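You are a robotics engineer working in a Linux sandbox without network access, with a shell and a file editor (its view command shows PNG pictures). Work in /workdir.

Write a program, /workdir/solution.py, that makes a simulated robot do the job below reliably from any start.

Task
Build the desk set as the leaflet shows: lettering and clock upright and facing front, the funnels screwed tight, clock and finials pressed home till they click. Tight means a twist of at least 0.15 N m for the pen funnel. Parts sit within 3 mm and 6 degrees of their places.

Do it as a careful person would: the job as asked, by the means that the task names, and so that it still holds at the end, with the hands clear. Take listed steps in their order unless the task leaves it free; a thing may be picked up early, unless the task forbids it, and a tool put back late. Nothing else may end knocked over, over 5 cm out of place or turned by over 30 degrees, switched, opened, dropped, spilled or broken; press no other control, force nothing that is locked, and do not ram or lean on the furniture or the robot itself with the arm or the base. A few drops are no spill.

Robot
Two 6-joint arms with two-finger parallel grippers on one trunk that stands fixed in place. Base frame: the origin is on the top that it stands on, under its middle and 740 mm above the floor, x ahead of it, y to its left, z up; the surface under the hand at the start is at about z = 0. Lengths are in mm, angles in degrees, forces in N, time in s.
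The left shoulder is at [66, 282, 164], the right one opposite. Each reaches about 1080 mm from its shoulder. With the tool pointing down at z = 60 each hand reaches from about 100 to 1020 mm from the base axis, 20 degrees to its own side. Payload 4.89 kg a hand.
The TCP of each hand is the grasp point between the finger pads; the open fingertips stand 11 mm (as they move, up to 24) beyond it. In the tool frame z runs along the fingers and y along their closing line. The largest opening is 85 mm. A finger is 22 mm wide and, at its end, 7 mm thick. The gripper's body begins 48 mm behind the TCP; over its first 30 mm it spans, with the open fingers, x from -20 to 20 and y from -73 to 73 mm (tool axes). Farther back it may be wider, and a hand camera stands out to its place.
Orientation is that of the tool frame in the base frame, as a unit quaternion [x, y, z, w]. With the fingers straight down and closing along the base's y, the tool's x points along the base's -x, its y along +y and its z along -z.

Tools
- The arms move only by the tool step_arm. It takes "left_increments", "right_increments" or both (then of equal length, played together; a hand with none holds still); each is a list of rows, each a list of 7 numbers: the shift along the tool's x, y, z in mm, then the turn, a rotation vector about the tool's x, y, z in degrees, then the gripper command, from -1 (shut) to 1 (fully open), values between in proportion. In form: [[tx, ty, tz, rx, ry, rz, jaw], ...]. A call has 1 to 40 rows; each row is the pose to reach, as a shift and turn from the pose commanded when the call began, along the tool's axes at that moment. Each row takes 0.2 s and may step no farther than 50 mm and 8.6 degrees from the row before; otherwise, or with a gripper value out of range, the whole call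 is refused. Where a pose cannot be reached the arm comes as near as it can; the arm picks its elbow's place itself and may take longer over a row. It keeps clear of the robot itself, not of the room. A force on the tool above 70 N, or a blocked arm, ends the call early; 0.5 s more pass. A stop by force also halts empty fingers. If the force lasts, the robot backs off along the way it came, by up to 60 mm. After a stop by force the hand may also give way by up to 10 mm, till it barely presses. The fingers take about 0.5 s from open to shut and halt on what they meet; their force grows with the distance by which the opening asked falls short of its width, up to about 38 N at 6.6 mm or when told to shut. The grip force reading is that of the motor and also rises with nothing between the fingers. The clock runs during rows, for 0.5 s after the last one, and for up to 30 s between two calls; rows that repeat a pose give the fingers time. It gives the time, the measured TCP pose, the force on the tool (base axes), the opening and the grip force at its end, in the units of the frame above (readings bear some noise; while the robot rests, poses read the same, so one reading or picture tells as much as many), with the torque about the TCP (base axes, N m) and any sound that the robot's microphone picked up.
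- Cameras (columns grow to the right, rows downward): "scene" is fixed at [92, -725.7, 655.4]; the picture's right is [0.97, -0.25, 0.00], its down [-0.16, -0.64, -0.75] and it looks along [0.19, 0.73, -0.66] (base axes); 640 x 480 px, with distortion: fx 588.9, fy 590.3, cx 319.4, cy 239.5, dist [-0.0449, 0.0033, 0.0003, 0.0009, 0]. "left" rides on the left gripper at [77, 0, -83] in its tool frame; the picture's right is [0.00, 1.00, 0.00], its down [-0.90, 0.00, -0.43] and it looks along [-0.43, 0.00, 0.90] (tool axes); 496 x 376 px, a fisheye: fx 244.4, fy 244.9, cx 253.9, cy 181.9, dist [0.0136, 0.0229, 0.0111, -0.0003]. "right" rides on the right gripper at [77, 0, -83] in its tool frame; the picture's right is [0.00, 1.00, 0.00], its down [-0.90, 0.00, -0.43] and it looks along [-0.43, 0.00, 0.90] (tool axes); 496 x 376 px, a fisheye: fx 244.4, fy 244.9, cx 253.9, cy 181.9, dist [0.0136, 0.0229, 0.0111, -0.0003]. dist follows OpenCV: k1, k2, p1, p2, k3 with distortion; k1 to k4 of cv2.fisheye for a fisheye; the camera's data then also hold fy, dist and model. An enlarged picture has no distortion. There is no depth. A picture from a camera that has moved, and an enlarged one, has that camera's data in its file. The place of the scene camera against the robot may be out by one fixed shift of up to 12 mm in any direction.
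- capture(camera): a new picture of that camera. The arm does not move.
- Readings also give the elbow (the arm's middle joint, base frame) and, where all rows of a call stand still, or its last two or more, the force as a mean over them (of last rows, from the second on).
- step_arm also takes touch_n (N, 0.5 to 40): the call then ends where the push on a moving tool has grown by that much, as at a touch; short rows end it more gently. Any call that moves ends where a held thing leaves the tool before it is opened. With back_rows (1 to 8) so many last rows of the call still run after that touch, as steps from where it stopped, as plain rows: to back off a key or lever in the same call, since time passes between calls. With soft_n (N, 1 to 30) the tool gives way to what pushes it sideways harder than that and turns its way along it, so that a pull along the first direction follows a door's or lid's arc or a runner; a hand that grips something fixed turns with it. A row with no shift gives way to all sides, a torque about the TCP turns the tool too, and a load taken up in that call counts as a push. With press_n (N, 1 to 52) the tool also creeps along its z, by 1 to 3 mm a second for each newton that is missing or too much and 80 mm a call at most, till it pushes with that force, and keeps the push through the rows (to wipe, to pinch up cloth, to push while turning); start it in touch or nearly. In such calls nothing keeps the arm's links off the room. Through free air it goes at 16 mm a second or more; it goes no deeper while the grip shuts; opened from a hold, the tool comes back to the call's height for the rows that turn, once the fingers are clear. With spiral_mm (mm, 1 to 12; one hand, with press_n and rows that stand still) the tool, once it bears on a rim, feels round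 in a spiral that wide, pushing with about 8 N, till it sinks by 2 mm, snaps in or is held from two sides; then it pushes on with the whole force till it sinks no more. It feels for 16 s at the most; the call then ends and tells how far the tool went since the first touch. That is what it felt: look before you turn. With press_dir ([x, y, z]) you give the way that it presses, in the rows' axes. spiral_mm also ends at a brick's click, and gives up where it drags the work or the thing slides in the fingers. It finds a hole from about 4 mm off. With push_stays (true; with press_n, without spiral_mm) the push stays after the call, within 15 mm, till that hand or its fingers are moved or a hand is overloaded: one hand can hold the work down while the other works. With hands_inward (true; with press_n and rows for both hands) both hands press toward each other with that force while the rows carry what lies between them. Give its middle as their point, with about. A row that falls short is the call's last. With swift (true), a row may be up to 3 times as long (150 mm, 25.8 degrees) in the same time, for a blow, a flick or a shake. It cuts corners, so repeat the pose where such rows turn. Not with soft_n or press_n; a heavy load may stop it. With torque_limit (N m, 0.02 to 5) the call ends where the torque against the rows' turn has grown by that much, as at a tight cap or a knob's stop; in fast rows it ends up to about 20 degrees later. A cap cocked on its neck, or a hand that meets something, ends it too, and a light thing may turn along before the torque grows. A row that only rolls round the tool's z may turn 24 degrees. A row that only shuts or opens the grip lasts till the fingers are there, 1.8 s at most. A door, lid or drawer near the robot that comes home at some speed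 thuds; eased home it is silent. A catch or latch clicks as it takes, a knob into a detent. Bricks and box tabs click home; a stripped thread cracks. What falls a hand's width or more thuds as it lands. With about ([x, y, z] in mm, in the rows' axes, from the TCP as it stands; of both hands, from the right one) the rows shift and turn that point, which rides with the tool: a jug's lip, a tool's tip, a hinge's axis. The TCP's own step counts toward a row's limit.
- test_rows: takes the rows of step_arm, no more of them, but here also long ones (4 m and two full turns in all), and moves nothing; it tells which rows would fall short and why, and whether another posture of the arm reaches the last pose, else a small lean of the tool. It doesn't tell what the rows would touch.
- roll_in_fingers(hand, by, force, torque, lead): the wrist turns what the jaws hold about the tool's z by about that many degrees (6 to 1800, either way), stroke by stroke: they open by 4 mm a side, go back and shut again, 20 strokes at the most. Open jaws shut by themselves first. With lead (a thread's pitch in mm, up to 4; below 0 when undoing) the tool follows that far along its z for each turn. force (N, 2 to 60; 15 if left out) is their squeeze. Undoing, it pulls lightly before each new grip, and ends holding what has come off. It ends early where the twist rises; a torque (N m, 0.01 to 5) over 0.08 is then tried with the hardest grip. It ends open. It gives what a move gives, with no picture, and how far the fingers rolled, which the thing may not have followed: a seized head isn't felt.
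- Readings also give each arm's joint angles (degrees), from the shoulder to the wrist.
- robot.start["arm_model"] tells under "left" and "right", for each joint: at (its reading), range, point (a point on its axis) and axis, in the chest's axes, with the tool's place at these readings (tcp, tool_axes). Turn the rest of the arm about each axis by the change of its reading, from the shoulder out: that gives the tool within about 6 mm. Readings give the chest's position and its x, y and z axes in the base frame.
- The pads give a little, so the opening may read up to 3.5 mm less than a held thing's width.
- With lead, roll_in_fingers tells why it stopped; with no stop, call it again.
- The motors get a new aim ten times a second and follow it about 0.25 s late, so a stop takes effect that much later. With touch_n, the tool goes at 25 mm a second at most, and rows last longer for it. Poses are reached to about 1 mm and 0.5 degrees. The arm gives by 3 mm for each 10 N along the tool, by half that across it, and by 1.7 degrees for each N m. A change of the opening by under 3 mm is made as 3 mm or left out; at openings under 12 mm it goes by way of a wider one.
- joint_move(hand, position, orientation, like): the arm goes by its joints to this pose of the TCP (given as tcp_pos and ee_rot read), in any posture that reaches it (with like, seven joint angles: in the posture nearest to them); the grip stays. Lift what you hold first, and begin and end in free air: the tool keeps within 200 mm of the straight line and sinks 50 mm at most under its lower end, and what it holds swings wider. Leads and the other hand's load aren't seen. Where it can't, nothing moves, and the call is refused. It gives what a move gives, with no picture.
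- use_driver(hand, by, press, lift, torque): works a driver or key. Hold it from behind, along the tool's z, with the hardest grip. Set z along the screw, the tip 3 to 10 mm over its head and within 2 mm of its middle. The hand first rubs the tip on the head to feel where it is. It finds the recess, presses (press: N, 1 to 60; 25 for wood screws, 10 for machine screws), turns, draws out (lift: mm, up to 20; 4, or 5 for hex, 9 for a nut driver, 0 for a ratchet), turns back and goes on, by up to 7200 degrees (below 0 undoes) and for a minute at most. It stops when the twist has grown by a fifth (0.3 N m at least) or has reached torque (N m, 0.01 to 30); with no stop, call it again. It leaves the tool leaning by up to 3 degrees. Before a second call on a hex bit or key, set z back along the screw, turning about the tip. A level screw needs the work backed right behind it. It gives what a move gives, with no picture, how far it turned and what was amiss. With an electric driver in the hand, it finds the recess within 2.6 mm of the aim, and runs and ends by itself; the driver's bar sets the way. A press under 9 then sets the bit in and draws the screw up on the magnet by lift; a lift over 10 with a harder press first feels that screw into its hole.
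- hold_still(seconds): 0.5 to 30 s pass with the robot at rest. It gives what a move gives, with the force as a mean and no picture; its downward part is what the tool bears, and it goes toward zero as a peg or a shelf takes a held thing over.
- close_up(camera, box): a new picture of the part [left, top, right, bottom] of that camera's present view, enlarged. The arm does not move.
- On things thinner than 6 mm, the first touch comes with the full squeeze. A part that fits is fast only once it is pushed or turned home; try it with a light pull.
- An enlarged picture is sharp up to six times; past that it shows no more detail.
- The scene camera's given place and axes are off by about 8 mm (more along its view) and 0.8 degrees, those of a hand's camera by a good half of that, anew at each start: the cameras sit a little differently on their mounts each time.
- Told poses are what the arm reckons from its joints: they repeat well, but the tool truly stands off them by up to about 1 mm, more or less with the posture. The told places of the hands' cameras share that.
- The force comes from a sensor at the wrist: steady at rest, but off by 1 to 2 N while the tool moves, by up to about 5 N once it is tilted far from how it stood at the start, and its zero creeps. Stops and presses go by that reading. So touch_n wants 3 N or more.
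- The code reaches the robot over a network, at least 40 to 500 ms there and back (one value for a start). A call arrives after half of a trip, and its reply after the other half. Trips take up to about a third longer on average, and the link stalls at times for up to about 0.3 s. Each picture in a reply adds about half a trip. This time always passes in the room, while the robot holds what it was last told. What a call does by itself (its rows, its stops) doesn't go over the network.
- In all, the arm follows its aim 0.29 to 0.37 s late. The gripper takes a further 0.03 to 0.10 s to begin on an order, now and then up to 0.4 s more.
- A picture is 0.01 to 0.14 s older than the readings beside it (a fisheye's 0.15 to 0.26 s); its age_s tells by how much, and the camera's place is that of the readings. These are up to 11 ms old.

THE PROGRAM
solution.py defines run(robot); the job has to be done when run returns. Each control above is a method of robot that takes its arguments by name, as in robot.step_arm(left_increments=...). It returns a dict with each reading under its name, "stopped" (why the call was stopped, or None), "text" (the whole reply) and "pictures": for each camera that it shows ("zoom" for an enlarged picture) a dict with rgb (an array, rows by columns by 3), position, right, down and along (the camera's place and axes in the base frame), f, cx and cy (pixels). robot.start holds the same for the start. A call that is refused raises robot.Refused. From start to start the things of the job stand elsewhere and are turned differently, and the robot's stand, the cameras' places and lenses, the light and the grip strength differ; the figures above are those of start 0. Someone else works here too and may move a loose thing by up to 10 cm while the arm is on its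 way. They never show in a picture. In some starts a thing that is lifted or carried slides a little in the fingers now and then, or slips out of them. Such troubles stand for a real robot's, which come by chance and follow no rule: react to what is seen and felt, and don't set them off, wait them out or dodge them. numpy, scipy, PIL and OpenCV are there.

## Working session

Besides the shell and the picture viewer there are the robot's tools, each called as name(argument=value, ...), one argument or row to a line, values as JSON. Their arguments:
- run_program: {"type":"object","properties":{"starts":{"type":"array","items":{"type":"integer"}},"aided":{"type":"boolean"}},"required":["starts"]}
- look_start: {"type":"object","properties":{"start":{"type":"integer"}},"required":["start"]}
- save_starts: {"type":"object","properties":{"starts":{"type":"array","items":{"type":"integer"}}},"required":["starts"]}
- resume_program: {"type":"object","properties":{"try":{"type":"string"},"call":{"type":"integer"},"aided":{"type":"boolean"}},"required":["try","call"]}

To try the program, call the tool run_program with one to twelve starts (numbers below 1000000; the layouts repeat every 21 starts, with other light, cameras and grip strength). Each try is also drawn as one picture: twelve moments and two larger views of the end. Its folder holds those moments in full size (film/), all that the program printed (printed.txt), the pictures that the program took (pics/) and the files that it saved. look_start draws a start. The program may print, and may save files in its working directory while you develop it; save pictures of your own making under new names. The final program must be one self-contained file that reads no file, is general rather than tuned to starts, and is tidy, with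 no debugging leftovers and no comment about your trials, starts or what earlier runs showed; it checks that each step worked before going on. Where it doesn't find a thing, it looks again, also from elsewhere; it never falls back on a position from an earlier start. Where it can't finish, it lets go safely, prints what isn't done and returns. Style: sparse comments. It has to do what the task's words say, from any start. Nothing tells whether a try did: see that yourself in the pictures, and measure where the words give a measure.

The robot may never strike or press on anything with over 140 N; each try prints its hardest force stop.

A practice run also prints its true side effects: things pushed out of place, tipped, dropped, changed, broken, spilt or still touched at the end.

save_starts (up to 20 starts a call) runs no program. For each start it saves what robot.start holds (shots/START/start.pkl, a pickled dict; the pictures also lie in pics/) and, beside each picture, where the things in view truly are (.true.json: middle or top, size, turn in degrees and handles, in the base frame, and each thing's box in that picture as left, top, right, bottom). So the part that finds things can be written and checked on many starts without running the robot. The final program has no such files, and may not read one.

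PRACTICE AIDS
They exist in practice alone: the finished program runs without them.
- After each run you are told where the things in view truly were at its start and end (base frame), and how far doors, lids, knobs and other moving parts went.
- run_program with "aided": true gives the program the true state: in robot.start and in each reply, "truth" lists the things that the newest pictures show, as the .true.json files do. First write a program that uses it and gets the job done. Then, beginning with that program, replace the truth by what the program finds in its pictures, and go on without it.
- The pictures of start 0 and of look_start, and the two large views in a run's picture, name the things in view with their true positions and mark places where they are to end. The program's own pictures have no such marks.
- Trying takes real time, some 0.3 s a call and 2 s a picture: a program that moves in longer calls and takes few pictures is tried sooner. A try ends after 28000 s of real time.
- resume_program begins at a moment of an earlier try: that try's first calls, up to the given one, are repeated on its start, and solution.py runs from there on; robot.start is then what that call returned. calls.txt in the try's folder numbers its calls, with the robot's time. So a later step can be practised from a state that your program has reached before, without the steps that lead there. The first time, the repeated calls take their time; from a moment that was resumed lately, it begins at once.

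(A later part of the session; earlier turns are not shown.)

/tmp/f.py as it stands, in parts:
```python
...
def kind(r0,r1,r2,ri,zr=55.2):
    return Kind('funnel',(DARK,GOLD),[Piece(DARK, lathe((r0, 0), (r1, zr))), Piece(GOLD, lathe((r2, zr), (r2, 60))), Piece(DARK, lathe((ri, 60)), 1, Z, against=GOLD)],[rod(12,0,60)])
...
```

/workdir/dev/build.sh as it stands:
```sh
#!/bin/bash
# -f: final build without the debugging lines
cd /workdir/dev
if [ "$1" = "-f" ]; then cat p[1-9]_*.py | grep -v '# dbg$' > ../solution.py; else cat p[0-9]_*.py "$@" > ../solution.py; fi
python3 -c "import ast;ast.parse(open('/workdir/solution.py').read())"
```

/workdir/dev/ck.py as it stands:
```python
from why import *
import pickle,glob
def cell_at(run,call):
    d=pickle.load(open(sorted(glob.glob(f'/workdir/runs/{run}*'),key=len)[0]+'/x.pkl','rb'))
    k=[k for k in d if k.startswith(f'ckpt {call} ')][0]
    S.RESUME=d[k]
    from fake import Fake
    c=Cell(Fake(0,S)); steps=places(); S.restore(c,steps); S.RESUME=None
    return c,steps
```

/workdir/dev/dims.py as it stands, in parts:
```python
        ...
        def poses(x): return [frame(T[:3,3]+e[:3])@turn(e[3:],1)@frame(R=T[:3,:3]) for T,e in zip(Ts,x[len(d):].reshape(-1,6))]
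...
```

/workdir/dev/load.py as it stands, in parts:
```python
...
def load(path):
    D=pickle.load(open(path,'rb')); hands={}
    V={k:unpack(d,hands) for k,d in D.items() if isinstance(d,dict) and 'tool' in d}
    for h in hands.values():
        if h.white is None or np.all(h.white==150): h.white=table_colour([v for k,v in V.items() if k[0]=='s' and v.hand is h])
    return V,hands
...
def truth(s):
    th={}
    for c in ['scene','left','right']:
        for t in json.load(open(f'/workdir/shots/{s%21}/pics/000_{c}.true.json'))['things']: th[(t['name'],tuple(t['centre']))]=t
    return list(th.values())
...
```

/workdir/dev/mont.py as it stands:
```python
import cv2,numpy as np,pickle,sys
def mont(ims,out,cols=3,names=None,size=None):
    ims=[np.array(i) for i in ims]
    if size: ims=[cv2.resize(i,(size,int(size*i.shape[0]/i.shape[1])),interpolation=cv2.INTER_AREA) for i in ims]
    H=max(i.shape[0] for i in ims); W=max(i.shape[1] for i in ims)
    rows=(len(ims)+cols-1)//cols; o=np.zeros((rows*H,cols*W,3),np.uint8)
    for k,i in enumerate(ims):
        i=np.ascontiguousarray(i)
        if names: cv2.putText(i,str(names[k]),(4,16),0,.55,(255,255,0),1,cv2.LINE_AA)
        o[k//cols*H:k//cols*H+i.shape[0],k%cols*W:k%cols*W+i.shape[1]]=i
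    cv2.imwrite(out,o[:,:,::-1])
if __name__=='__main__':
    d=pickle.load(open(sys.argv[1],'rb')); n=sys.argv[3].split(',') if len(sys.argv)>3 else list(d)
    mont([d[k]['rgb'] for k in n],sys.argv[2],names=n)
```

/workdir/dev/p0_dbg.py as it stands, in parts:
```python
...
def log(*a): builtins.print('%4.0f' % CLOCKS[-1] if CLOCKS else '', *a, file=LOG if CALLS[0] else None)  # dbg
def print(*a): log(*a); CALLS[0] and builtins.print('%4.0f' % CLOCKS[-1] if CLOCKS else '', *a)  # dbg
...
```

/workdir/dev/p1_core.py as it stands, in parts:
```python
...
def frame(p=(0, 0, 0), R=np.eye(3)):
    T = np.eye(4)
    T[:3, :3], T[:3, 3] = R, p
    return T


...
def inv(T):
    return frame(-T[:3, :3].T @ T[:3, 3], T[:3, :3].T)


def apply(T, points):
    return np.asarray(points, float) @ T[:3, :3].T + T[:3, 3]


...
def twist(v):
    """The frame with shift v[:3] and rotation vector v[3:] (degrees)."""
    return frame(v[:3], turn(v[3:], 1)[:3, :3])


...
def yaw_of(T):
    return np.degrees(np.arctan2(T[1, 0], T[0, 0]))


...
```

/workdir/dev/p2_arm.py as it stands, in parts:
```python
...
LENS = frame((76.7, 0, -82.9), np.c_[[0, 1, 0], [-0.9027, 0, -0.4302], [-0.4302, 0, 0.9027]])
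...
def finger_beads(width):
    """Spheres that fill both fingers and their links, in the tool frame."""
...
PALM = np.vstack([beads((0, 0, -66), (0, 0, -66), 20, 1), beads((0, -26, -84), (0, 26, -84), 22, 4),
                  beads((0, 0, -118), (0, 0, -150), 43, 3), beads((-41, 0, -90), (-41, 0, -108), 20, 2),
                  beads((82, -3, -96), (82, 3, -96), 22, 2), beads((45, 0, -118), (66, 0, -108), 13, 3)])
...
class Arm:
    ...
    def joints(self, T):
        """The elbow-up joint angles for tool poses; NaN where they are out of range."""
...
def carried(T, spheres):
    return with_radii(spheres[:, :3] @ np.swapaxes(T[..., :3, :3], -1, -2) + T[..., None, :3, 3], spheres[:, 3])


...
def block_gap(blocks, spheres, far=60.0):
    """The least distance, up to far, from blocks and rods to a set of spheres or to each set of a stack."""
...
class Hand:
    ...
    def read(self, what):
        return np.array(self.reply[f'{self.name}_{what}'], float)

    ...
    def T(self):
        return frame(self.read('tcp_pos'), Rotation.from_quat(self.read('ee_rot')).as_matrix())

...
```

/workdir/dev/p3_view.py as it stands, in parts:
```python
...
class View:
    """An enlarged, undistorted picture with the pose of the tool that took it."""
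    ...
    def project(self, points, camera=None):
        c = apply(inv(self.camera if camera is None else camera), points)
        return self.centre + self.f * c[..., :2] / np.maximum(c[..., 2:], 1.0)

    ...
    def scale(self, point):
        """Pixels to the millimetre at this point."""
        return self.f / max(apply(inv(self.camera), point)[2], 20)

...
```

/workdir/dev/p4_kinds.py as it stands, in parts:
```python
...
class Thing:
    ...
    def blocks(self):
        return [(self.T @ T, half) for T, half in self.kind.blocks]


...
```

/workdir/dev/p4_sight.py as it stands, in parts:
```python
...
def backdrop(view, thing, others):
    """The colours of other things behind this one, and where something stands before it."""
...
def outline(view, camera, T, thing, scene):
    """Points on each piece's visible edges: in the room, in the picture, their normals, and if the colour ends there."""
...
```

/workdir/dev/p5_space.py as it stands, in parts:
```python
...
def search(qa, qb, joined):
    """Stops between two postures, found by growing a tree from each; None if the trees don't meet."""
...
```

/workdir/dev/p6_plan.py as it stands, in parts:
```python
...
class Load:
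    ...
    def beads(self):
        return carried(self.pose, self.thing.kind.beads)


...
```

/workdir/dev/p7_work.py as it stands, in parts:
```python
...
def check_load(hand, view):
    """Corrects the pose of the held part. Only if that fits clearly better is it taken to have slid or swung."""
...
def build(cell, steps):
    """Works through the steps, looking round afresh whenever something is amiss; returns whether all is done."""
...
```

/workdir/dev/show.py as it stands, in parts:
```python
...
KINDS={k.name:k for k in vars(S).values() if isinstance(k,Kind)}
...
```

```bash
cd /workdir; grep -v -E "reply (stops so far|hardest press)" runs/039_start12/log.txt | cut -c1-230 | grep -v -E "^ *[0-9]+ +(base|host|above|verify) " | sed -n '/ckpt [0-9]* finial/,$p' | head -120
```

```text
 539 ckpt 267 finial
 558   examined finial left [0.99] [-0.25 -0.38  0.36]
 558   at [ 194.7  -257.63   24.46] axis [0. 0. 1.] yaw 1.6 share 0.99 True
 558 finial left cost 5 tilt 0 to place
 561   pre-grasp [ 0.03  0.11  0.11 -0.04  0.03 -1.63] share 1.00
 565   feel None left -0.17 off [ 0.26 -0.38  0.16 -0.05  0.23  0.06] F [0.3 0.4 0.3] snap
 566   width 15.2 31.3 F [0.2 0.1 0.2]
 569 ckpt 280 held finial
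 573   load [-0.09 -0.27  0.03 -0.02 -0.02 -0.  ] shares [0.78 0.75] 15.2
 579   slid None False short 1.14 [-0.32 -0.34 -1.15 -0.16  0.18 -0.38] F [0.6 1.2 7.4] 
 581     reply heard snap
 581   press 20 None [-0.26 -0.78  1.35 -0.16  0.18 -0.38] [-0.6  3.2 18.4] snap
 585 ckpt 292 finial
 597   examined finial left [0.99, 0.99, 0.99, 0.99] [-0.95 -1.57  0.99]
 597   at [ 184.96 -297.38   19.77] axis [-0.24 -0.97 -0.05] yaw -104.0 share 0.99 True
 597 finial left cost 81 tilt 90 to [ 123.8  -123.26    8.43]
 602   pre-grasp [ 0.07  0.04  0.02  0.01 -0.02  0.01] share 1.00
 606   feel None left -0.29 off [ 0.04  0.26  0.28  0.14  0.11 -0.24] F [ 0.5 -0.5  0. ] snap
 608   width 15.6 32.1 F [0.9 0.1 0.5]
 610 ckpt 304 held finial
 613   load [ 0.02 -0.26 -0.02 -0.    0.    0.05] shares [0.75 0.72] 15.6
 616   feel None left 0.64 off [ 0.13 -0.14 -0.63 -0.24  0.08  0.36] F [ 0.9 -0.3  0.1] snap
 619 ckpt 310 finial
 625   examined finial left [1.0, 1.0, 0.99, 1.0] [ 1.09  0.4  -0.46]
 625   at [ 130.86 -133.44    7.58] axis [ 0.48 -0.87 -0.05] yaw -61.2 share 1.00 True
 625 finial left cost 32 tilt 45 to [ 130. -134.    0.]
 631   pre-grasp [ 0.11  0.27  0.15  0.06 -0.03 -0.  ] share 1.00
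 635   feel None left -0.42 off [-0.01  0.49  0.41 -0.11  0.01  0.16] F [ 0.9 -2.3  0.1] snap
 636   width 15.2 31.7 F [ 1.  -2.2  0. ]
 638 ckpt 321 held finial
 648   load [ 1.01 -0.25  0.39  0.03 -0.02 -0.03] shares [0.69 0.64] 15.2
 652   feel stopped in row 5 (left hand): the force on the tool changed by as much as was asked; the commanded pose now lies on the row's line, as far along as the tool got left 1.39 off [-1.   -0.51 -0.98  0.26 -0.1  -0.14] F [ 1
 654 ckpt 329 finial
 665   examined finial left [0.35, 0.39, 0.15] [ 0.57 -0.39  1.17]
 665 Trying again: the finial is not where it was.
 701 found [('base', 291, -61, 20), ('rack', 172, 181, 18), ('pen', 252, 182, 81), ('pen', 237, 131, 81), ('board', 265, -282, 6), ("neighbour's work", 268, -524, 18), ("neighbour's work", 276, 648, 18), ('leaflet', 478, -90, 42),
 701 ckpt 366 finial
 744   examined finial left [0.99] [ 0.42 -0.92 -0.22]
 744   at [ 113.09 -220.02   12.47] axis [0. 0. 1.] yaw 0.2 share 0.99 True
 744 finial left cost 6 tilt 0 to place
 754   pre-grasp [-0.35  0.39  0.53 -0.01  0.   -0.76] share 0.99
 758   feel None left 0.01 off [-0.35 -0.12 -0.01 -0.23  0.19 -0.07] F [ 0.3 -0.8  0. ] snap
 760   width 15.6 31.4 F [0.2 0.2 0.5]
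 762 ckpt 381 held finial
 766   load [-0.58 -0.29 -0.18  0.01 -0.02  0.  ] shares [0.69 0.67 0.69] 15.6
 773   slid None False short 1.95 [-0.47  0.03 -1.95  0.01  0.46  0.39] F [-1.1  0.8  7.6] 
 775     reply heard snap
 775   press 20 None [-0.59 -0.12  1.95  0.01  0.46  0.49] [-2.3  3.1 18.6] snap
 778 ckpt 393 rosette
 793   examined rosette left [0.99] [-0.64 -0.12  0.44]
 793   at [ 257.76 -237.63   16.53] axis [-0. -0.  1.] yaw -6.3 share 0.99 True
 793 rosette left cost 4 tilt 0 to place
 796   pre-grasp [ 0.16 -0.03  0.08  0.01 -0.02 -1.58] share 0.99
 799   feel None left -0.03 off [ 0.02 -0.01  0.03 -0.1   0.12  0.01] F [ 0.   0.  -0.1] snap
 800   width 32.0 32.2 F [0.5 0.5 0. ]
 803 ckpt 407 held rosette
 808   load [-0.38 -0.17 -0.16  0.01 -0.01  0.  ] shares [0.74 0.65] 32.0
 814   slid None False short 0.61 [-0.18  0.34 -0.61 -0.02 -0.45 -0.28] F [1.6 0.5 7.1] 
 818 ckpt 418 rosette
 841   examined rosette left [0.99] [-0.07 -0.09  0.56]
 841   at [ 132.05 -289.93    4.68] axis [ 0. -0.  1.] yaw -15.2 share 0.99 True
 841 rosette left cost 9 tilt 0 to place
 844   pre-grasp [ 0.11 -0.13  0.14 -0.01  0.   -0.03] share 0.99
 847   feel None left 3.07 off [ 0.11  0.26 -3.06 -0.14  0.22  0.32] F [0.4 0.  0. ] 
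 849 Trying again: a finger met something at the rosette.
 849 ckpt 431 rosette
 863   examined rosette left [1.0] [-0.06 -0.08 -0.14]
 863   at [ 132.08 -290.22    4.59] axis [0. 0. 1.] yaw -15.1 share 1.00 True
 863 rosette left cost 15 tilt 0 to place
 865   pre-grasp [ 0.12  0.09  0.07 -0.03 -0.01  0.05] share 1.00
 869   feel stopped in row 6 (left hand): the force on the tool changed by as much as was asked; the commanded pose now lies on the row's line, as far along as the tool got left 4.41 off [-0.13 -0.15 -4.42  0.21  0.16 -0.03] F [ 0
 870 Trying again: a finger met something at the rosette.
 870 ckpt 442 rosette
 885   examined rosette left [0.99] [-0.14 -0.05 -0.44]
 885   at [ 132.13 -290.18    4.37] axis [-0.  0.  1.] yaw -15.6 share 0.99 True
 885 rosette left cost 15 tilt 0 to place
 888   pre-grasp [-0.24  0.03  0.07 -0.02 -0.01  0.46] share 0.99
 891   feel None left 0.84 off [-0.38  0.04 -0.84 -0.11 -0.38 -0.06] F [ 0.5 -0.1 -0.1] 
 893   width 31.6 32.3 F [0.6 0.  0.5]
 895 ckpt 454 held rosette
 903   load [-0.41 -0.17 -0.21  0.   -0.01 -0.  ] shares [0.66 0.59] 31.6
 910   slid None False short -0.03 [-0.05  0.5   0.03 -0.11  0.42 -0.02] F [1.1 0.5 8.6] 
 913 ckpt 466 funnel
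 926   examined funnel left [0.94] [ 0.94 -0.96  0.59]
 926   at [ 334.37 -313.28   42.03] axis [-0.  0.  1.] yaw 11.0 share 0.93 True
 926 funnel left cost 8 tilt 0 to place
 940   pre-grasp [ 0.19 -0.32  0.39  0.03  0.35  1.73] share 0.97
 944   feel None left 0.07 off [-0.38 -0.26 -0.07 -0.07  0.19  0.1 ] F [0.9 0.  0.2] 
 946   width 22.8 31.8 F [0.8 0.1 0.1]
 948 ckpt 480 held funnel
 952   load [-0.   -0.22  0.03 -0.    0.05 -0.  ] shares [0.73 0.64] 22.8
 958   slid None False short 4.89 [-0.21  0.23 -4.89  0.02  0.17  0.11] F [ 0.3 -1.9  6.9] 
1021     reply strokes 7
1021     reply fingers rolled 1130.0
1021   roll None [   0.82    0.07   -2.29    0.33    0.56 -130.06] 34.8
1056     reply strokes 4
1056     reply fingers rolled 311.0
1056   roll the twist at the wrist rose to the torque asked for [  1.06   0.9   -0.39   0.27  -0.23 149.22] 34.8
1059 ckpt 493 funnel
1074   examined funnel right [0.4, 0.71, 0.73, 0.72] [-2.45  5.34  9.25]
1074   at [ 335.67 -235.83   23.74] axis [-0.84 -0.53  0.04] yaw 32.3 share 0.77 True
1092   examined funnel left [0.77, 0.76, 0.77, 0.43] [-0.05 -0.97 -0.7 ]
1092   at [ 335.4  -236.87   23.3 ] axis [-0.85 -0.53  0.04] yaw 32.2 share 0.79 True
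1092 funnel left cost 42 tilt 55 to [ 468. -290.    0.]
1105   pre-grasp [ 0.    0.03 -0.29 -0.1  -0.54 -0.01] share 0.81
1109   feel None left 0.22 off [ 0.16  0.2  -0.22 -0.09  0.08 -0.05] F [ 0.8 -2.  -0.4] 
1110   width 22.8 31.8 F [ 1.6 -2.   0.7]
1113 ckpt 512 held funnel
1119 Trying again: the left hand was stopped on its way: stopped in row 23 (left hand): the force on the tool passed its limit at 70 N (the readings are from after the stop); the commanded pose is now the measured one.
1120 ckpt 514 funnel
1120 ckpt 514 held funnel
1129   load [ -5.65  -0.21  -6.57  -0.61 -56.14   1.05] shares [0.11 0.04 0.55] 22.8
1129 Trying again: the funnel slid in the fingers.
1131 ckpt 519 funnel
1142 Trying again: the funnel had to be put down.
1183 found [('base', 291, -62, 19), ('rack', 172, 181, 18), ('pen', 252, 183, 81), ('pen', 237, 131, 81), ('board', 264, -282, 6), ("neighbour's work", 268, -520, 18), ("neighbour's work", 276, 648, 18), ('leaflet', 478, -90, 42),
1183 ckpt 560 funnel
1228   examined funnel left [0.84, 0.84, 0.84, 0.83] [-0.02 -0.76 -0.25]
1228   at [ 135.84 -110.92   11.2 ] axis [-0.9   0.43  0.04] yaw -25.6 share 0.83 True
1228 funnel left cost 76 tilt 90 to [152.96 -88.74   9.76]
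```

```bash
cd /workdir; grep -E "^ (869|847) +feel" runs/039_start12/log.txt | cut -c150-400; grep -E "^111[3-9]" runs/039_start12/log.txt | cut -c1-250; cat > /tmp/a3.py <<'E'
from ck import *
c,steps=cell_at('039_start12',512)
for t in c.things: print(t.kind.name,t.T[:3,3],'%.0f'%yaw_of(t.T), t.middle)
from load import truth
for t in truth(12): print(t['name'],t['centre'],t.get('size'),t['yaw'])
E
./py /tmp/a3.py; sed -n 505,520p runs/039_start12/calls.txt; ls runs/039_start12/film runs/039_start12/pics | head -30
```

```text
r along as the tool got left 4.41 off [-0.13 -0.15 -4.42  0.21  0.16 -0.03] F [ 0.9  0.3 -0.2] 
1113 ckpt 512 held funnel
1119     reply stops so far 1, the hardest at 70 N
1119 Trying again: the left hand was stopped on its way: stopped in row 23 (left hand): the force on the tool passed its limit at 70 N (the readings are from after the stop); the commanded pose is now the measured one.
 base [290.72 -62.    -0.49] 95 [290.72 -62.    19.01]
 sign [324.33 -58.83  25.72] 95 [324.43 -58.71  42.72]
 pillar [320.71 -12.97   9.51] -85 [320.76 -12.88  38.51]
 pillar [ 329.04 -105.67    9.37] 94 [ 328.81 -105.16   38.37]
 cased clock [264.96 -64.36  11.16] 95 [269.51 -64.09  55.18]
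 finial [ 328.66 -104.96   62.15] 95 [ 328.71 -105.07   74.57]
 rack [172.3  180.58   0.  ] -107 [172.3  180.58  18.  ]
 pen [251.99 183.55   6.04] -107 [251.53 182.48  81.03]
 pen [235.03 131.32   5.94] -107 [237.22 130.82  80.91]
 board [ 264.76 -281.79    0.  ] -90 [ 264.76 -281.79    6.  ]
 neighbour's work [ 268. -524.    0.] 0 [ 268.  -524.    18.5]
 neighbour's work [276. 648.   0.] 0 [276.  648.   18.5]
 leaflet [530.4   46.72   0.  ] -82 [477.59 -90.05  42.09]
 finial [320.95 -13.14  62.19] -85 [320.97 -13.    74.6 ]
 rosette [265.08  24.2   21.62] 95 [265.1   24.18  26.12]
 rosette [ 280.72 -151.29   21.76] 95 [ 280.7  -151.26   26.26]
 funnel [ 280.27 -151.34   31.16] 95 [ 279.91 -151.42   61.16]
 funnel [ 361.01 -220.74   22.22] 32 [ 335.6  -236.66   23.01]
 marble base [290.0, -62.0, 20.0] [240.0, 116.0, 39.0] 95.0
 brass rosette [132.0, -289.0, 5.0] [32.0, 32.0, 9.0] 156.0
 desk pen [251.0, 184.0, 81.0] [11.0, 11.0, 150.0] -107.0
 slotted pillar [108.0, 231.0, 51.0] [14.0, 14.0, 58.0] -107.0
 brass rosette [257.0, -237.0, 17.0] [32.0, 32.0, 9.0] 10.0
 desk pen [237.0, 132.0, 81.0] [11.0, 11.0, 150.0] -107.0
 slotted pillar [92.0, 177.0, 51.0] [14.0, 14.0, 58.0] 163.0
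 engraved sign [172.0, 182.0, 41.0] [85.0, 2.0, 34.0] -107.0
 clock case [87.0, -158.0, 11.0] [56.0, 88.0, 22.0] -85.0
 pen funnel [335.0, -236.0, 23.0] [24.0, 24.0, 60.0] -51.0
 ball finial [194.0, -257.0, 25.0] [16.0, 16.0, 25.0] -90.0
 pen funnel [334.0, -313.0, 42.0] [24.0, 24.0, 60.0] -90.0
 ball finial [185.0, -296.0, 19.0] [16.0, 16.0, 25.0] -23.0
 clock insert [370.0, -395.0, 9.0] [45.0, 45.0, 17.0] 66.0
 desk set leaflet [531.0, 44.0, 133.0] [420.0, 193.0, 265.0] -82.0
 desk set rack [172.0, 182.0, 18.0] [110.0, 200.0, 36.0] -107.0
505 1102.2 s step_arm
506 1104.9 s step_arm
507 1105.0 s close_up
508 1105.2 s test_rows
509 1106.7 s step_arm
510 1108.8 s step_arm
511 1110.3 s step_arm
512 1112.8 s step_arm
513 1119.0 s step_arm
514 1120.2 s step_arm
515 1126.6 s step_arm
516 1126.7 s close_up
517 1129.4 s step_arm
518 1129.5 s close_up
519 1131.4 s step_arm
520 1135.4 s step_arm
runs/039_start12/film:
00_0s.png
01_37s.png
02_88s.png
03_168s.png
04_242s.png
05_350s.png
06_437s.png
07_606s.png
08_858s.png
09_1085s.png
10_1273s.png
11_1543s.png

runs/039_start12/pics:
000_left.json
000_left.png
000_right.json
000_right.png
000_scene.json
000_scene.png
006_zoom.json
006_zoom.png
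007_zoom.json
007_zoom.png
008_zoom.json
008_zoom.png
010_zoom.json
010_zoom.png
011_zoom.json
```

```bash
cd /workdir; cat dev/fake.py | head -70; cat > /tmp/a4.py <<'E'
from ck import *
c,steps=cell_at('039_start12',514)
L,R=c.hands
print('514',L.held.thing.T[:3,3], (L.held.thing.T@inv(L.held.pose))[:3])
T514=L.held.thing.T@inv(L.held.pose)
q=L.arm.joints(T514); print(q)
links=L.arm.links(q)
for t in c.things:
    print(t.kind.name,*['%s %.0f'%(n,block_gap(t.blocks(),s,200.)) for n,s in (('links',links),('palm',carried(T514,PALM)),('fing',carried(T514,finger_beads(22))),('load',carried(T514,L.held.beads())))])
E
./py /tmp/a4.py
```

```text
import pickle,numpy as np
from scipy.spatial.transform import Rotation
class Fake:
    """kinematic stand-in for offline planning tests"""
    class Refused(Exception): pass
    def __init__(s,n,S):
        s.start=pickle.load(open(f'/workdir/shots/{n}/start.pkl','rb')); s.S=S; s.r=dict(s.start); s.calls=0; s.rows=0
        s.arms={k:S.Arm(s.start['arm_model'][k]['point'][0]) for k in('left','right')}
    def step_arm(s,**kw):
        S=s.S; r=dict(s.r); s.calls+=1
        for k in('left','right'):
            rows=kw.get(k+'_increments')
            if not rows: continue
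            assert len(rows)<=40; s.rows+=len(rows)
            T=S.frame(r[k+'_tcp_pos'],Rotation.from_quat(r[k+'_ee_rot']).as_matrix()); A=T
            for row in rows:
                B=T@S.twist(np.array(row[:6])); v=S.untwist(S.inv(A)@B)
                assert np.linalg.norm(v[:3])<=50 and np.linalg.norm(v[3:])<=8.6,v
                A=B; q=s.arms[k].joints(B); assert q is not None
            r[k+'_tcp_pos']=list(B[:3,3]); r[k+'_ee_rot']=list(Rotation.from_matrix(B[:3,:3]).as_quat())
            r[k+'_joint angles']=list(np.insert(q,2,0)); r[k+'_gripper_width']=42.5*(row[6]+1)
        s.r=r; return r
 514 [ 361.01 -220.74   22.22] [[  -0.71   -0.53    0.47  311.31]
 [  -0.44    0.85    0.29 -251.87]
 [  -0.55    0.     -0.83   41.2 ]]
 [ 69.26  46.43  74.44 113.45 122.78 103.5 ]
 base links 139 palm 91 fing 47 load 34
 sign links 168 palm 154 fing 124 load 113
 pillar links 200 palm 200 fing 200 load 193
 pillar links 159 palm 142 fing 112 load 101
 cased clock links 136 palm 139 fing 123 load 141
 finial links 139 palm 137 fing 113 load 105
 rack links 84 palm 200 fing 200 load 200
 pen links 200 palm 200 fing 200 load 200
 pen links 200 palm 200 fing 200 load 200
 board links 106 palm 38 fing 2 load -2
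 neighbour's work links 151 palm 130 fing 150 load 200
 neighbour's work links 118 palm 200 fing 200 load 200
 leaflet links 200 palm 200 fing 148 load 110
 finial links 187 palm 200 fing 200 load 195
 rosette links 200 palm 200 fing 200 load 200
 rosette links 148 palm 98 fing 61 load 73
 funnel links 114 palm 73 fing 54 load 78
 funnel links 112 palm 50 fing -1 load -14
```

View /workdir/runs/039_start12/film/09_1085s.png

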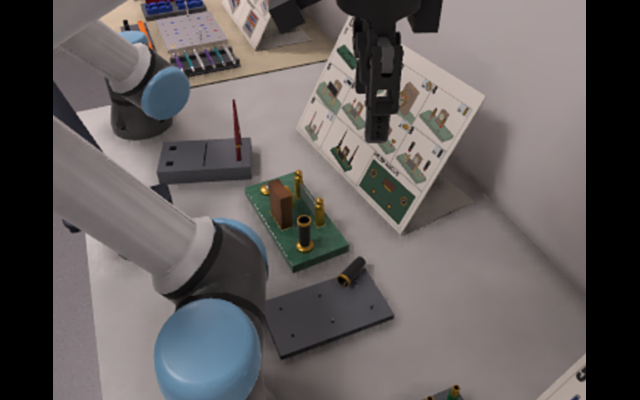

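```bash
cd /workdir; cat dev/mont.py; cat > /tmp/a5.py <<'E'
from load import *
ims=[];n=[]
for s in range(20):
    d=pickle.load(open(f'shots/{s}/start.pkl','rb')); p=d['pictures']['scene']
    im=np.ascontiguousarray(p['rgb']); C=frame(p['position'],np.c_[p['right'],p['down'],p['along']])
    for x,col in ((600,(255,0,0)),(700,(0,255,0)),(800,(0,0,255))):
        P=apply(inv(C),[(x,y,0) for y in range(-900,901,40)]); P=P[P[:,2]>50]
        for u in P[:,:2]/P[:,2:]*p['f']+[p['cx'],p['cy']]: cv2.circle(im,np.int32(np.clip(u,-2000,2000)).tolist(),2,col,-1)
    ims.append(cv2.resize(im,(480,360))); n.append(str(s))
rows=[np.hstack(ims[k:k+4]) for k in range(0,20,4)]
cv2.imwrite('/tmp/o.png',np.vstack(rows)[...,::-1])
E
./py /tmp/a5.py
```

```text
import cv2,numpy as np,pickle,sys
def mont(ims,out,cols=3,names=None,size=None):
    ims=[np.array(i) for i in ims]
    if size: ims=[cv2.resize(i,(size,int(size*i.shape[0]/i.shape[1])),interpolation=cv2.INTER_AREA) for i in ims]
    H=max(i.shape[0] for i in ims); W=max(i.shape[1] for i in ims)
    rows=(len(ims)+cols-1)//cols; o=np.zeros((rows*H,cols*W,3),np.uint8)
    for k,i in enumerate(ims):
        i=np.ascontiguousarray(i)
        if names: cv2.putText(i,str(names[k]),(4,16),0,.55,(255,255,0),1,cv2.LINE_AA)
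        o[k//cols*H:k//cols*H+i.shape[0],k%cols*W:k%cols*W+i.shape[1]]=i
    cv2.imwrite(out,o[:,:,::-1])
if __name__=='__main__':
    d=pickle.load(open(sys.argv[1],'rb')); n=sys.argv[3].split(',') if len(sys.argv)>3 else list(d)
    mont([d[k]['rgb'] for k in n],sys.argv[2],names=n)
```

View /tmp/o.png

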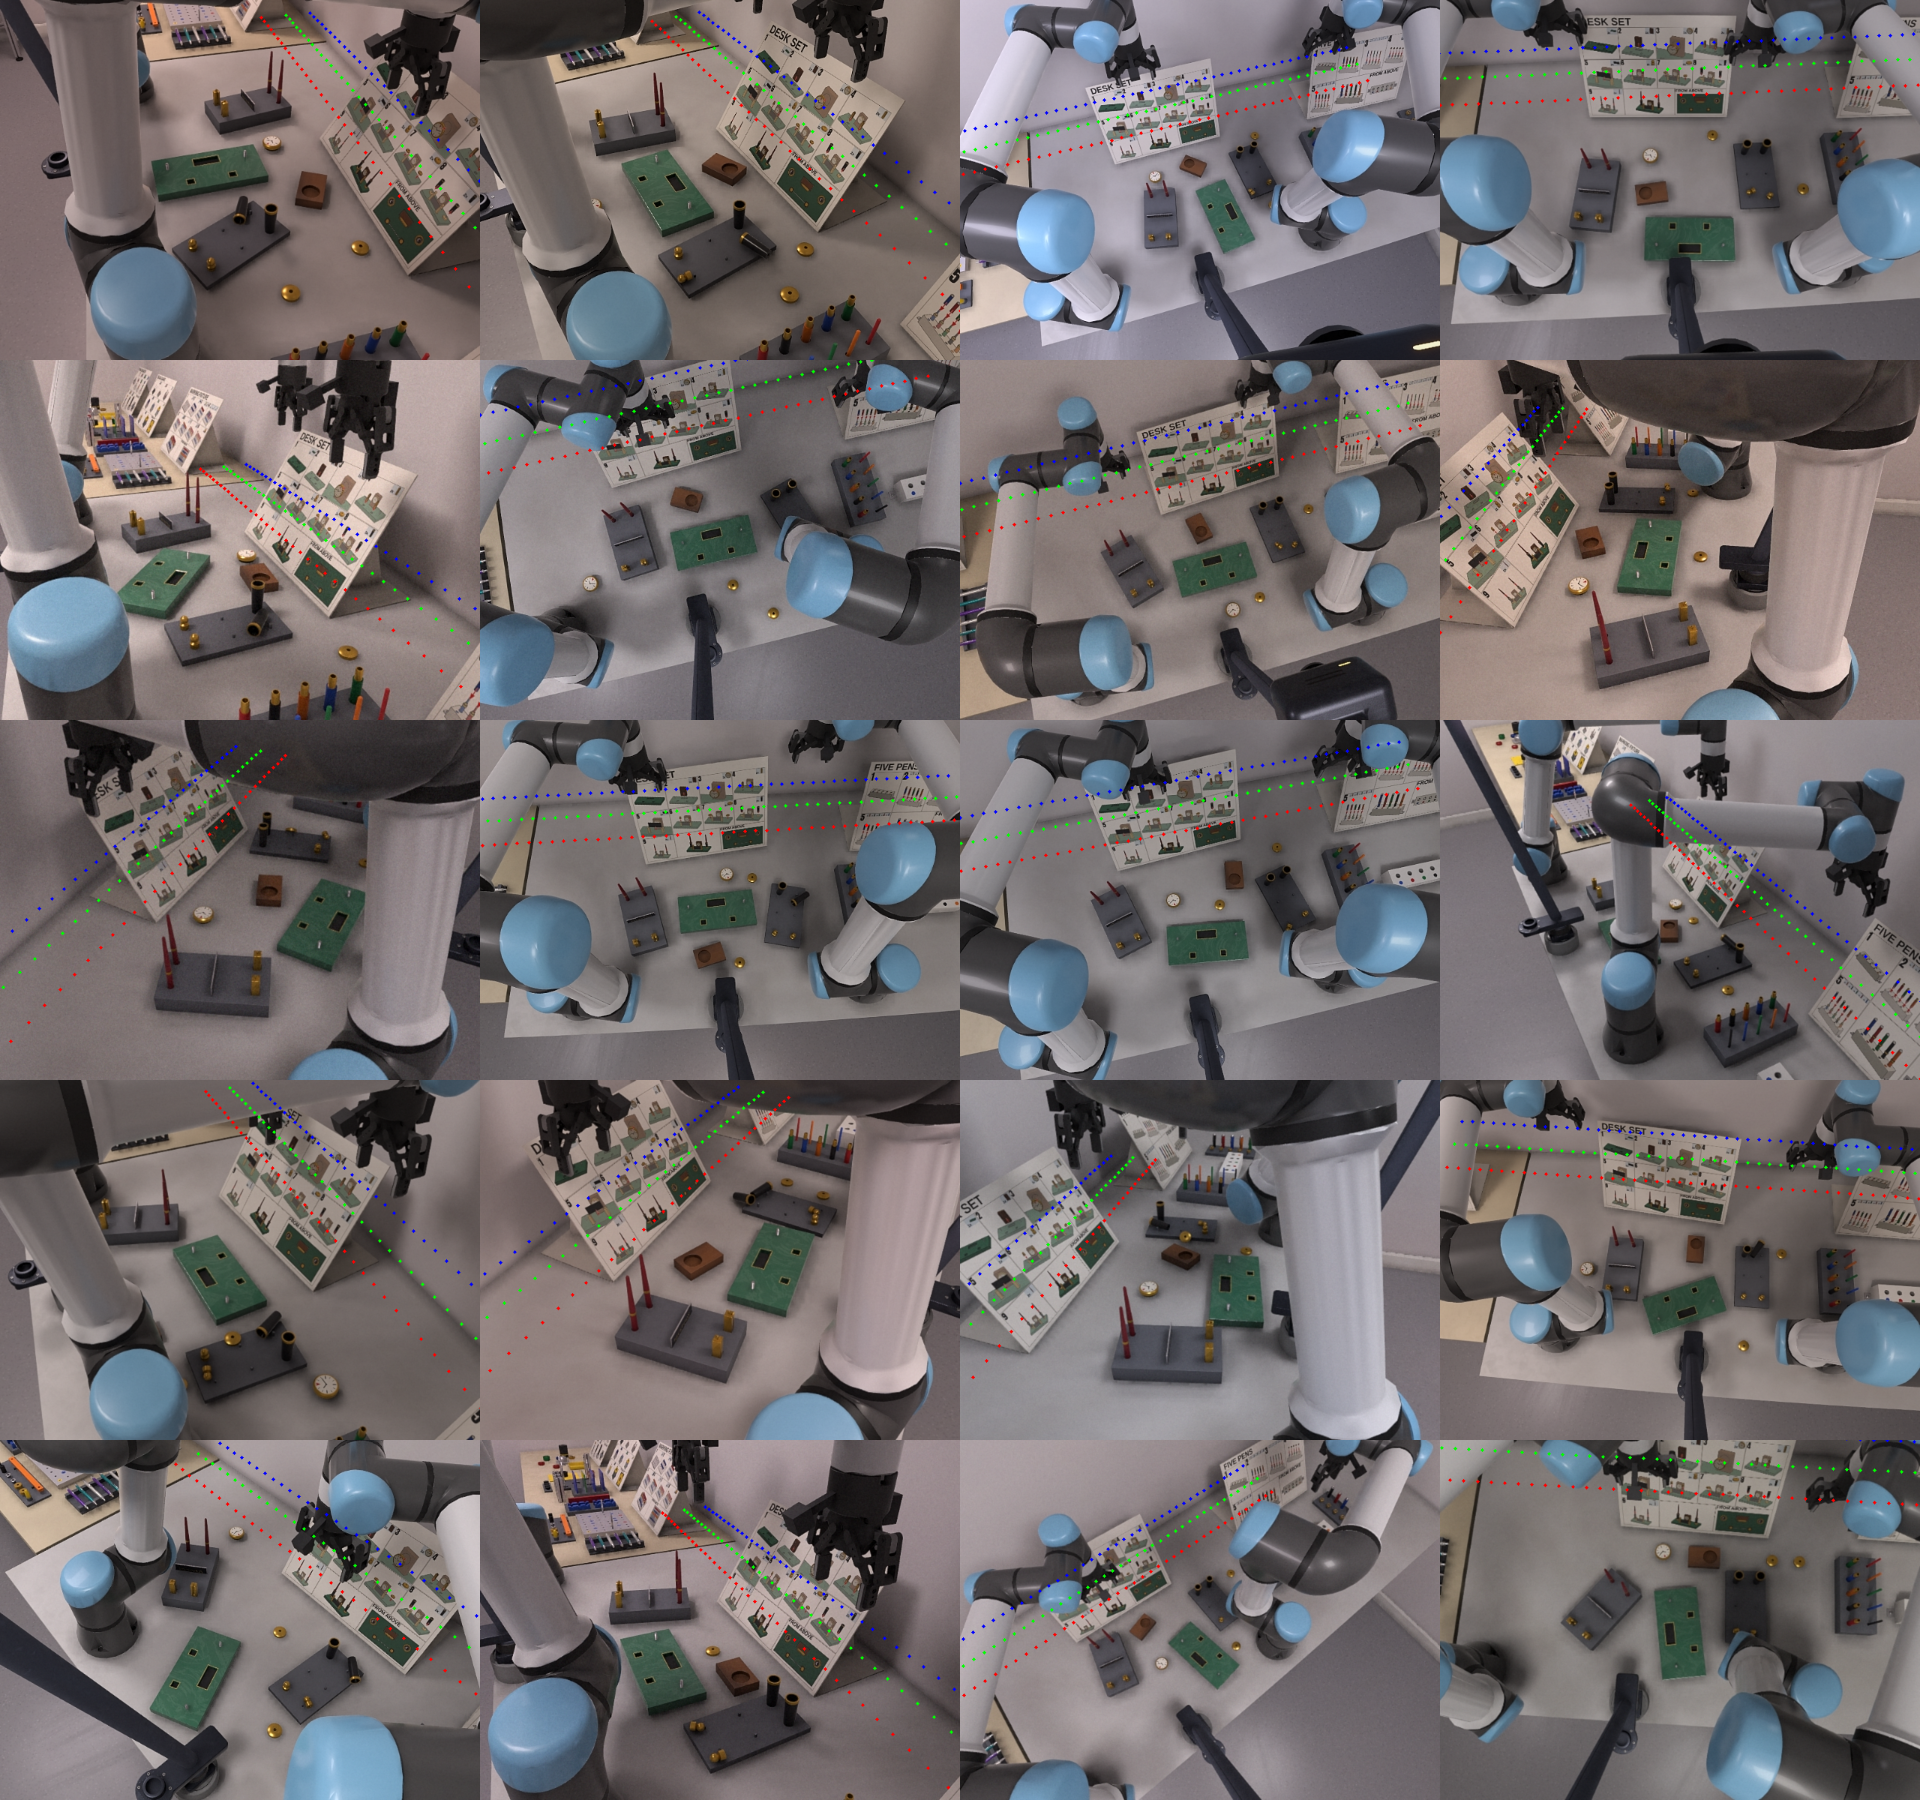

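```bash
cd /workdir; cat > /tmp/a5.py <<'E'
from load import *
ims=[];n=[]
for s in (2,3,6,9,12,15):
    d=pickle.load(open(f'shots/{s}/start.pkl','rb')); p=d['pictures']['scene']
    im=np.ascontiguousarray(np.uint8(np.clip(p['rgb']*1.4,0,255))); C=frame(p['position'],np.c_[p['right'],p['down'],p['along']])
    for x,col in ((700,(255,0,0)),(745,(0,255,0)),(-55,(0,0,255))):
        P=apply(inv(C),[(x,y,0) for y in range(-900,901,60)]); P=P[P[:,2]>50]
        uv=cv2.projectPoints(P,np.zeros(3),np.zeros(3),np.array([[p['f'],0,p['cx']],[0,p['fy'],p['cy']],[0,0,1]]),np.array(p['dist']))[0][:,0]
        for u in uv: cv2.circle(im,np.int32(np.clip(u,-2000,2000)).tolist(),1,col,-1)
    ims.append(im); n.append(str(s))
mont(ims,'/tmp/o.png',3,n)
E
./py /tmp/a5.py
```

```text
(no output)
```

View /tmp/o.png

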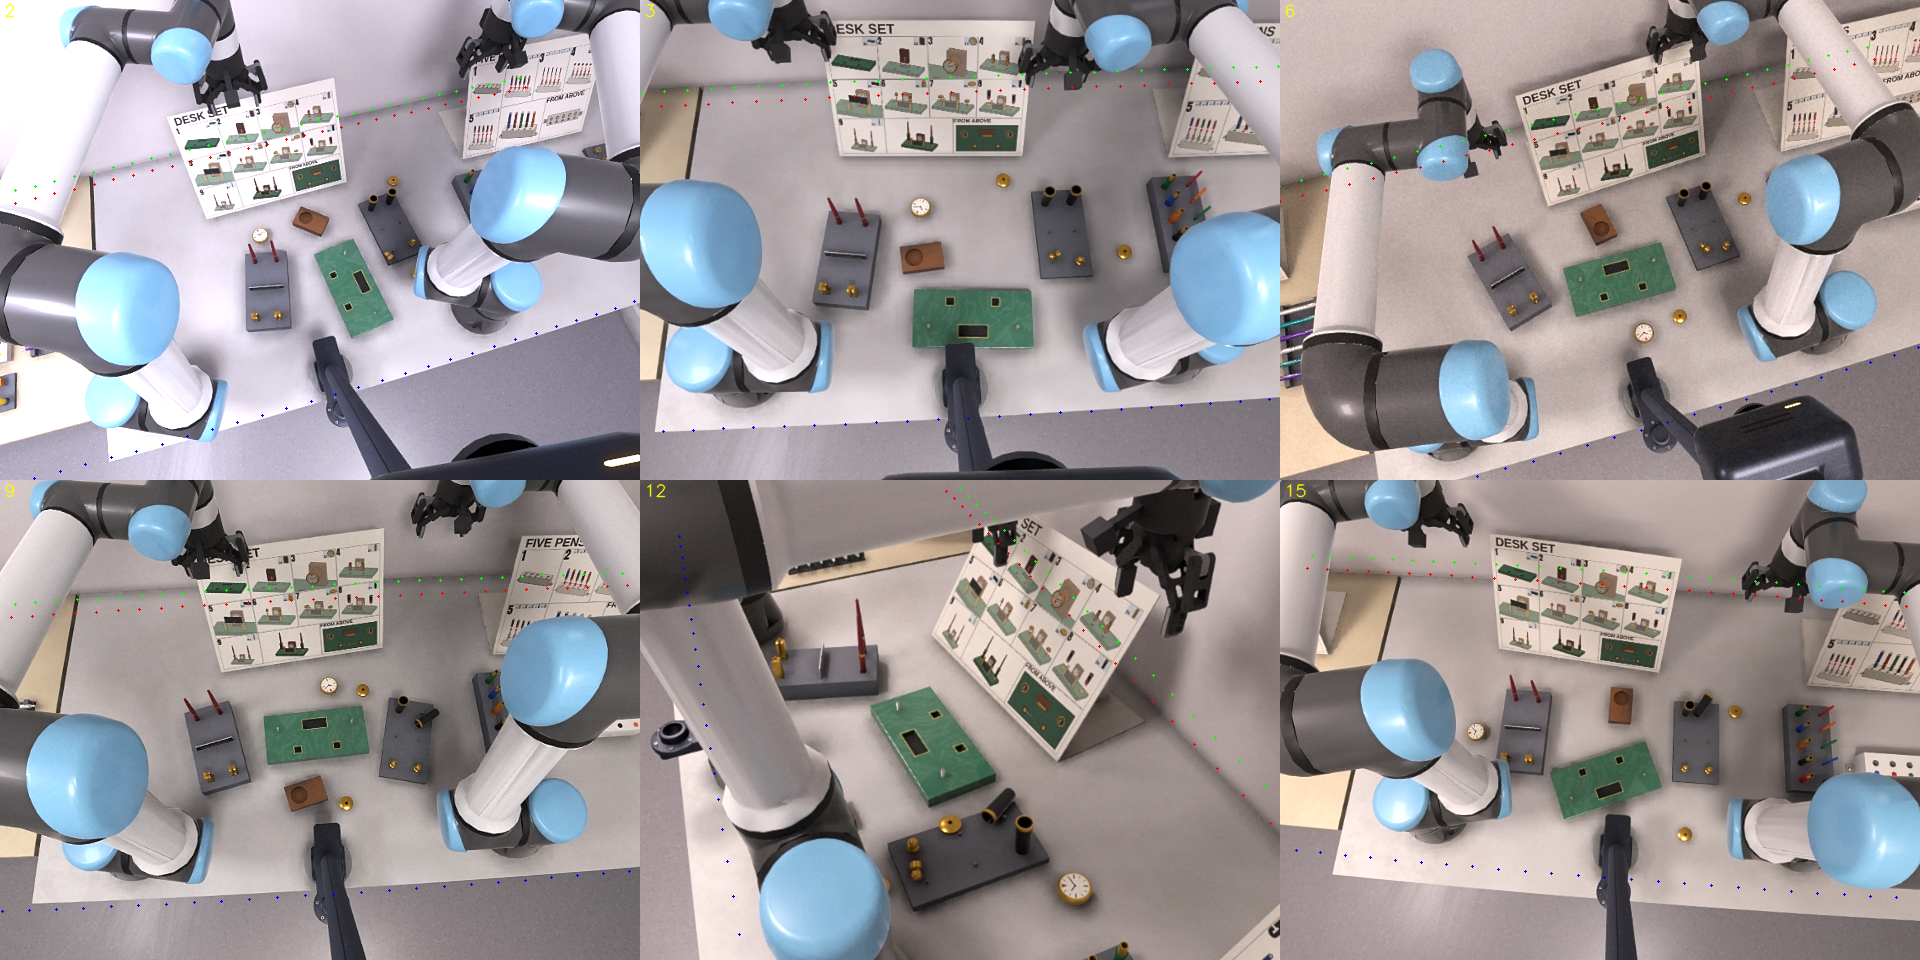

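```bash
cd /workdir
cat runs/039_start15/pics/$(ls runs/039_start15/pics | grep zoom.json | sed -n 50p); cat > dev/mkloads.py <<'E'
from show import *
import os,re
out=[]
for r in sorted(glob.glob('runs/03[4-9]*')+glob.glob('runs/04[0-9]*')+glob.glob('runs/05[0-9]*')):
    if not os.path.exists(r+'/log.txt') or not os.path.exists(r+'/x.pkl'): continue
    D=pickle.load(open(r+'/x.pkl','rb')); L=open(r+'/log.txt').read().split('\n')
    calls=[l.split() for l in open(r+'/calls.txt') if l[0].isdigit()]
    ck=None
    for i,l in enumerate(L):
        m=re.search(r'ckpt (\d+) held (.*)',l)
        if m: ck=D.get(m[0])
        if ' load [' in l and ck:
            t=float(l.split()[0]); n=ck['call']
            ks=[k for k,c in enumerate(calls) if int(c[0])>n and c[3]=='step_arm' and abs(float(c[1])-t)<=0.56 and calls[min(k+1,len(calls)-1)][3]=='close_up']
            if not ks: ck=None; continue
            k=ks[0]+1
            while k+1<len(calls) and calls[k+1][3]=='close_up': k+=1
            f='%s/pics/%03d_zoom'%(r,int(calls[k][0]))
            hi=[j for j,h in enumerate(ck['hands']) if h[4]][0]; lens,white,mounts,asked,held=ck['hands'][hi]
            if os.path.exists(f+'.png'):
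                out.append(dict(file=f,json=json.load(open(f+'.json')),lens=lens,white=white,mounts=mounts[:18],held=held,kind=ck['things'][held[0]][0],width=float(l.split()[-1]),log=l[5:].strip(),after=L[i+1][5:70] if 'Trying' in L[i+1] else ''))
            ck=None
pickle.dump(out,open('/tmp/loads.pkl','wb')); print(len(out))
from collections import Counter
print(Counter(o['kind'] for o in out))
E
./py dev/mkloads.py
```

```text
{"position": [285.0, 82.9, 95.3], "right": [0.3718, -0.9281, -0.0179], "down": [-0.3746, -0.1677, 0.9119], "along": [-0.8494, -0.3324, -0.41], "f": 751.9, "cx": 209.4, "cy": 94.4, "age_s": 0.219} 69
 Counter({'clock': 25, 'finial': 19, 'funnel': 6, 'clock case': 5, 'pillar': 4, 'sign': 3, 'rosette': 3, 'pen': 3, 'cased clock': 1})
```

```bash
cd /workdir; for r in 039_start15 039_start9 039_start12 038_start13; do ls runs/$r/pics | grep -c zoom.png; grep -c close_up runs/$r/calls.txt; grep -c " load " runs/$r/log.txt; done; ls runs/039_start15/pics | grep zoom.png | tr '\n' ' '; grep close_up runs/039_start15/calls.txt | awk '{printf $1" "}'
```

```text
136
136
15
143
143
16
205
205
24
146
146
21
006_zoom.png 007_zoom.png 008_zoom.png 010_zoom.png 011_zoom.png 013_zoom.png 015_zoom.png 016_zoom.png 017_zoom.png 021_zoom.png 022_zoom.png 023_zoom.png 026_zoom.png 027_zoom.png 028_zoom.png 030_zoom.png 031_zoom.png 032_zoom.png 039_zoom.png 042_zoom.png 044_zoom.png 047_zoom.png 051_zoom.png 053_zoom.png 058_zoom.png 061_zoom.png 063_zoom.png 066_zoom.png 070_zoom.png 072_zoom.png 080_zoom.png 082_zoom.png 084_zoom.png 094_zoom.png 102_zoom.png 104_zoom.png 107_zoom.png 115_zoom.png 117_zoom.png 125_zoom.png 129_zoom.png 132_zoom.png 136_zoom.png 144_zoom.png 151_zoom.png 153_zoom.png 155_zoom.png 165_zoom.png 166_zoom.png 169_zoom.png 189_zoom.png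 193_zoom.png 197_zoom.png 199_zoom.png 202_zoom.png 209_zoom.png 211_zoom.png 219_zoom.png 222_zoom.png 224_zoom.png 226_zoom.png 234_zoom.png 236_zoom.png 243_zoom.png 248_zoom.png 250_zoom.png 252_zoom.png 261_zoom.png 263_zoom.png 270_zoom.png 275_zoom.png 277_zoom.png 279_zoom.png 285_zoom.png 291_zoom.png 295_zoom.png 297_zoom.png 301_zoom.png 308_zoom.png 310_zoom.png 313_zoom.png 315_zoom.png 331_zoom.png 332_zoom.png 333_zoom.png 335_zoom.png 336_zoom.png 337_zoom.png 339_zoom.png 340_zoom.png 341_zoom.png 345_zoom.png 346_zoom.png 347_zoom.png 349_zoom.png 350_zoom.png 351_zoom.png 353_zoom.png 354_zoom.png 355_zoom.png 360_zoom.png 362_zoom.png 367_zoom.png 369_zoom.png 371_zoom.png 378_zoom.png 380_zoom.png 383_zoom.png 385_zoom.png 401_zoom.png 402_zoom.png 403_zoom.png 405_zoom.png 406_zoom.png 407_zoom.png 409_zoom.png 410_zoom.png 411_zoom.png 414_zoom.png 415_zoom.png 416_zoom.png 418_zoom.png 419_zoom.png 420_zoom.png 422_zoom.png 423_zoom.png 424_zoom.png 428_zoom.png 430_zoom.png 435_zoom.png 437_zoom.png 441_zoom.png 448_zoom.png 450_zoom.png 454_zoom.png 456_zoom.png 5 6 7 9 10 11 13 14 15 18 19 20 22 23 24 26 27 28 33 35 37 39 42 44 48 50 52 54 57 59 65 67 69 77 84 86 88 95 97 104 107 110 113 120 126 128 130 139 140 142 161 164 168 170 172 179 181 188 191 193 195 202 204 211 215 217 219 227 229 236 240 242 244 250 255 259 261 264 271 273 276 278 292 293 294 296 297 298 300 301 302 306 307 308 310 311 312 314 315 316 320 322 326 328 330 337 339 342 344 358 359 360 362 363 364 366 367 368 371 372 373 375 376 377 379 380 381 385 387 391 393 397 404 406 409 411 
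```

```bash
cd /workdir; python3 - <<'E'
s=open('dev/mkloads.py').read()
s=s.replace("f='%s/pics/%03d_zoom'%(r,int(calls[k][0]))","fs=sorted(glob.glob(r+'/pics/*_zoom.png'),key=lambda f:int(os.path.basename(f).split('_')[0]))\n            if len(fs)!=sum(c[3]=='close_up' for c in calls): ck=None; continue\n            f=fs[sum(c[3]=='close_up' for c in calls[:k])][:-4]")
open('dev/mkloads.py','w').write(s)
E
./py dev/mkloads.py; cat > dev/tload.py <<'E'
from show import *
from PIL import Image
O=pickle.load(open('/tmp/loads.pkl','rb'))
def case(o):
    j=o['json']; hand=types.SimpleNamespace(lens=o['lens'],white=o['white'],width=o['width'],name='h')
    v=View.__new__(View); v.rgb=np.array(Image.open(o['file']+'.png').convert('RGB')); v.f=j['f']; v.centre=np.array([j['cx'],j['cy']])
    told=frame(j['position'],Rotation.from_matrix(np.c_[j['right'],j['down'],j['along']]).as_matrix())
    v.tool=told@inv(LENS@twist(np.mean(o['mounts'],axis=0))); v.hand=hand; v.width=o['width']; v.masks={}
    _,pose,w,point=o['held']; t=Thing(KINDS[o['kind']],v.tool@pose); t.holder=hand; t.oriented=True
    hand.held=Load(t,pose.copy(),w,point)
    return hand,v,t
def draw(v,t,poses):
    im=np.ascontiguousarray(np.uint8(np.clip(v.balanced*200,0,255)))
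    for T,col in zip(poses,((255,0,255),(0,255,255))):
        for piece,P,at,n,_ in outline(v,v.camera,T,t,backdrop(v,t,())):
            for a in at[::2]: cv2.circle(im,np.int32(a*8).tolist(),7,col,-1,cv2.LINE_AA,3)
    c=v.project(apply(poses[1],t.kind.middle)); r=int(min(248,max(110,1.7*t.kind.radius*v.scale(t.middle))))
    x,y=np.clip(c.astype(int),r,496-r); return cv2.resize(im[y-r:y+r,x-r:x+r],(372,372))
if __name__=='__main__':
    sel=[int(a) for a in sys.argv[1].split(',')] if len(sys.argv)>1 and sys.argv[1][0].isdigit() else [k for k,o in enumerate(O) if len(sys.argv)<2 or sys.argv[1] in o['kind']]
    ims=[]; S.log=lambda *a:last.append(a); 
    for k in sel:
        o=O[k]; hand,v,t=case(o); before=t.T.copy(); last=[]
        try: check_load(hand,v); r=''
        except Trouble: r='SLID'+' unsure'*hand.held.unsure
        print(k,o['file'][5:16].rstrip('/p'),o['kind'],'g',(-v.tool[2,:3]).round(1),'|',last[-1][1].round(1),last[-1][3],r,'| was',re.sub(' +',' ',o['log'][5:o['log'].index(']')+1]),o['after'][-20:])
        ims.append(draw(v,t,[before,t.T]))
    if len(ims)<=25: mont(ims,'/tmp/o.png',cols=min(5,len(ims)),names=sel)
E
./py dev/tload.py finial | cut -c1-190
```

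```text
 298
 Counter({'clock': 117, 'finial': 41, 'clock case': 36, 'pillar': 29, 'sign': 25, 'funnel': 21, 'rosette': 14, 'pen': 14, 'cased clock': 1})
```

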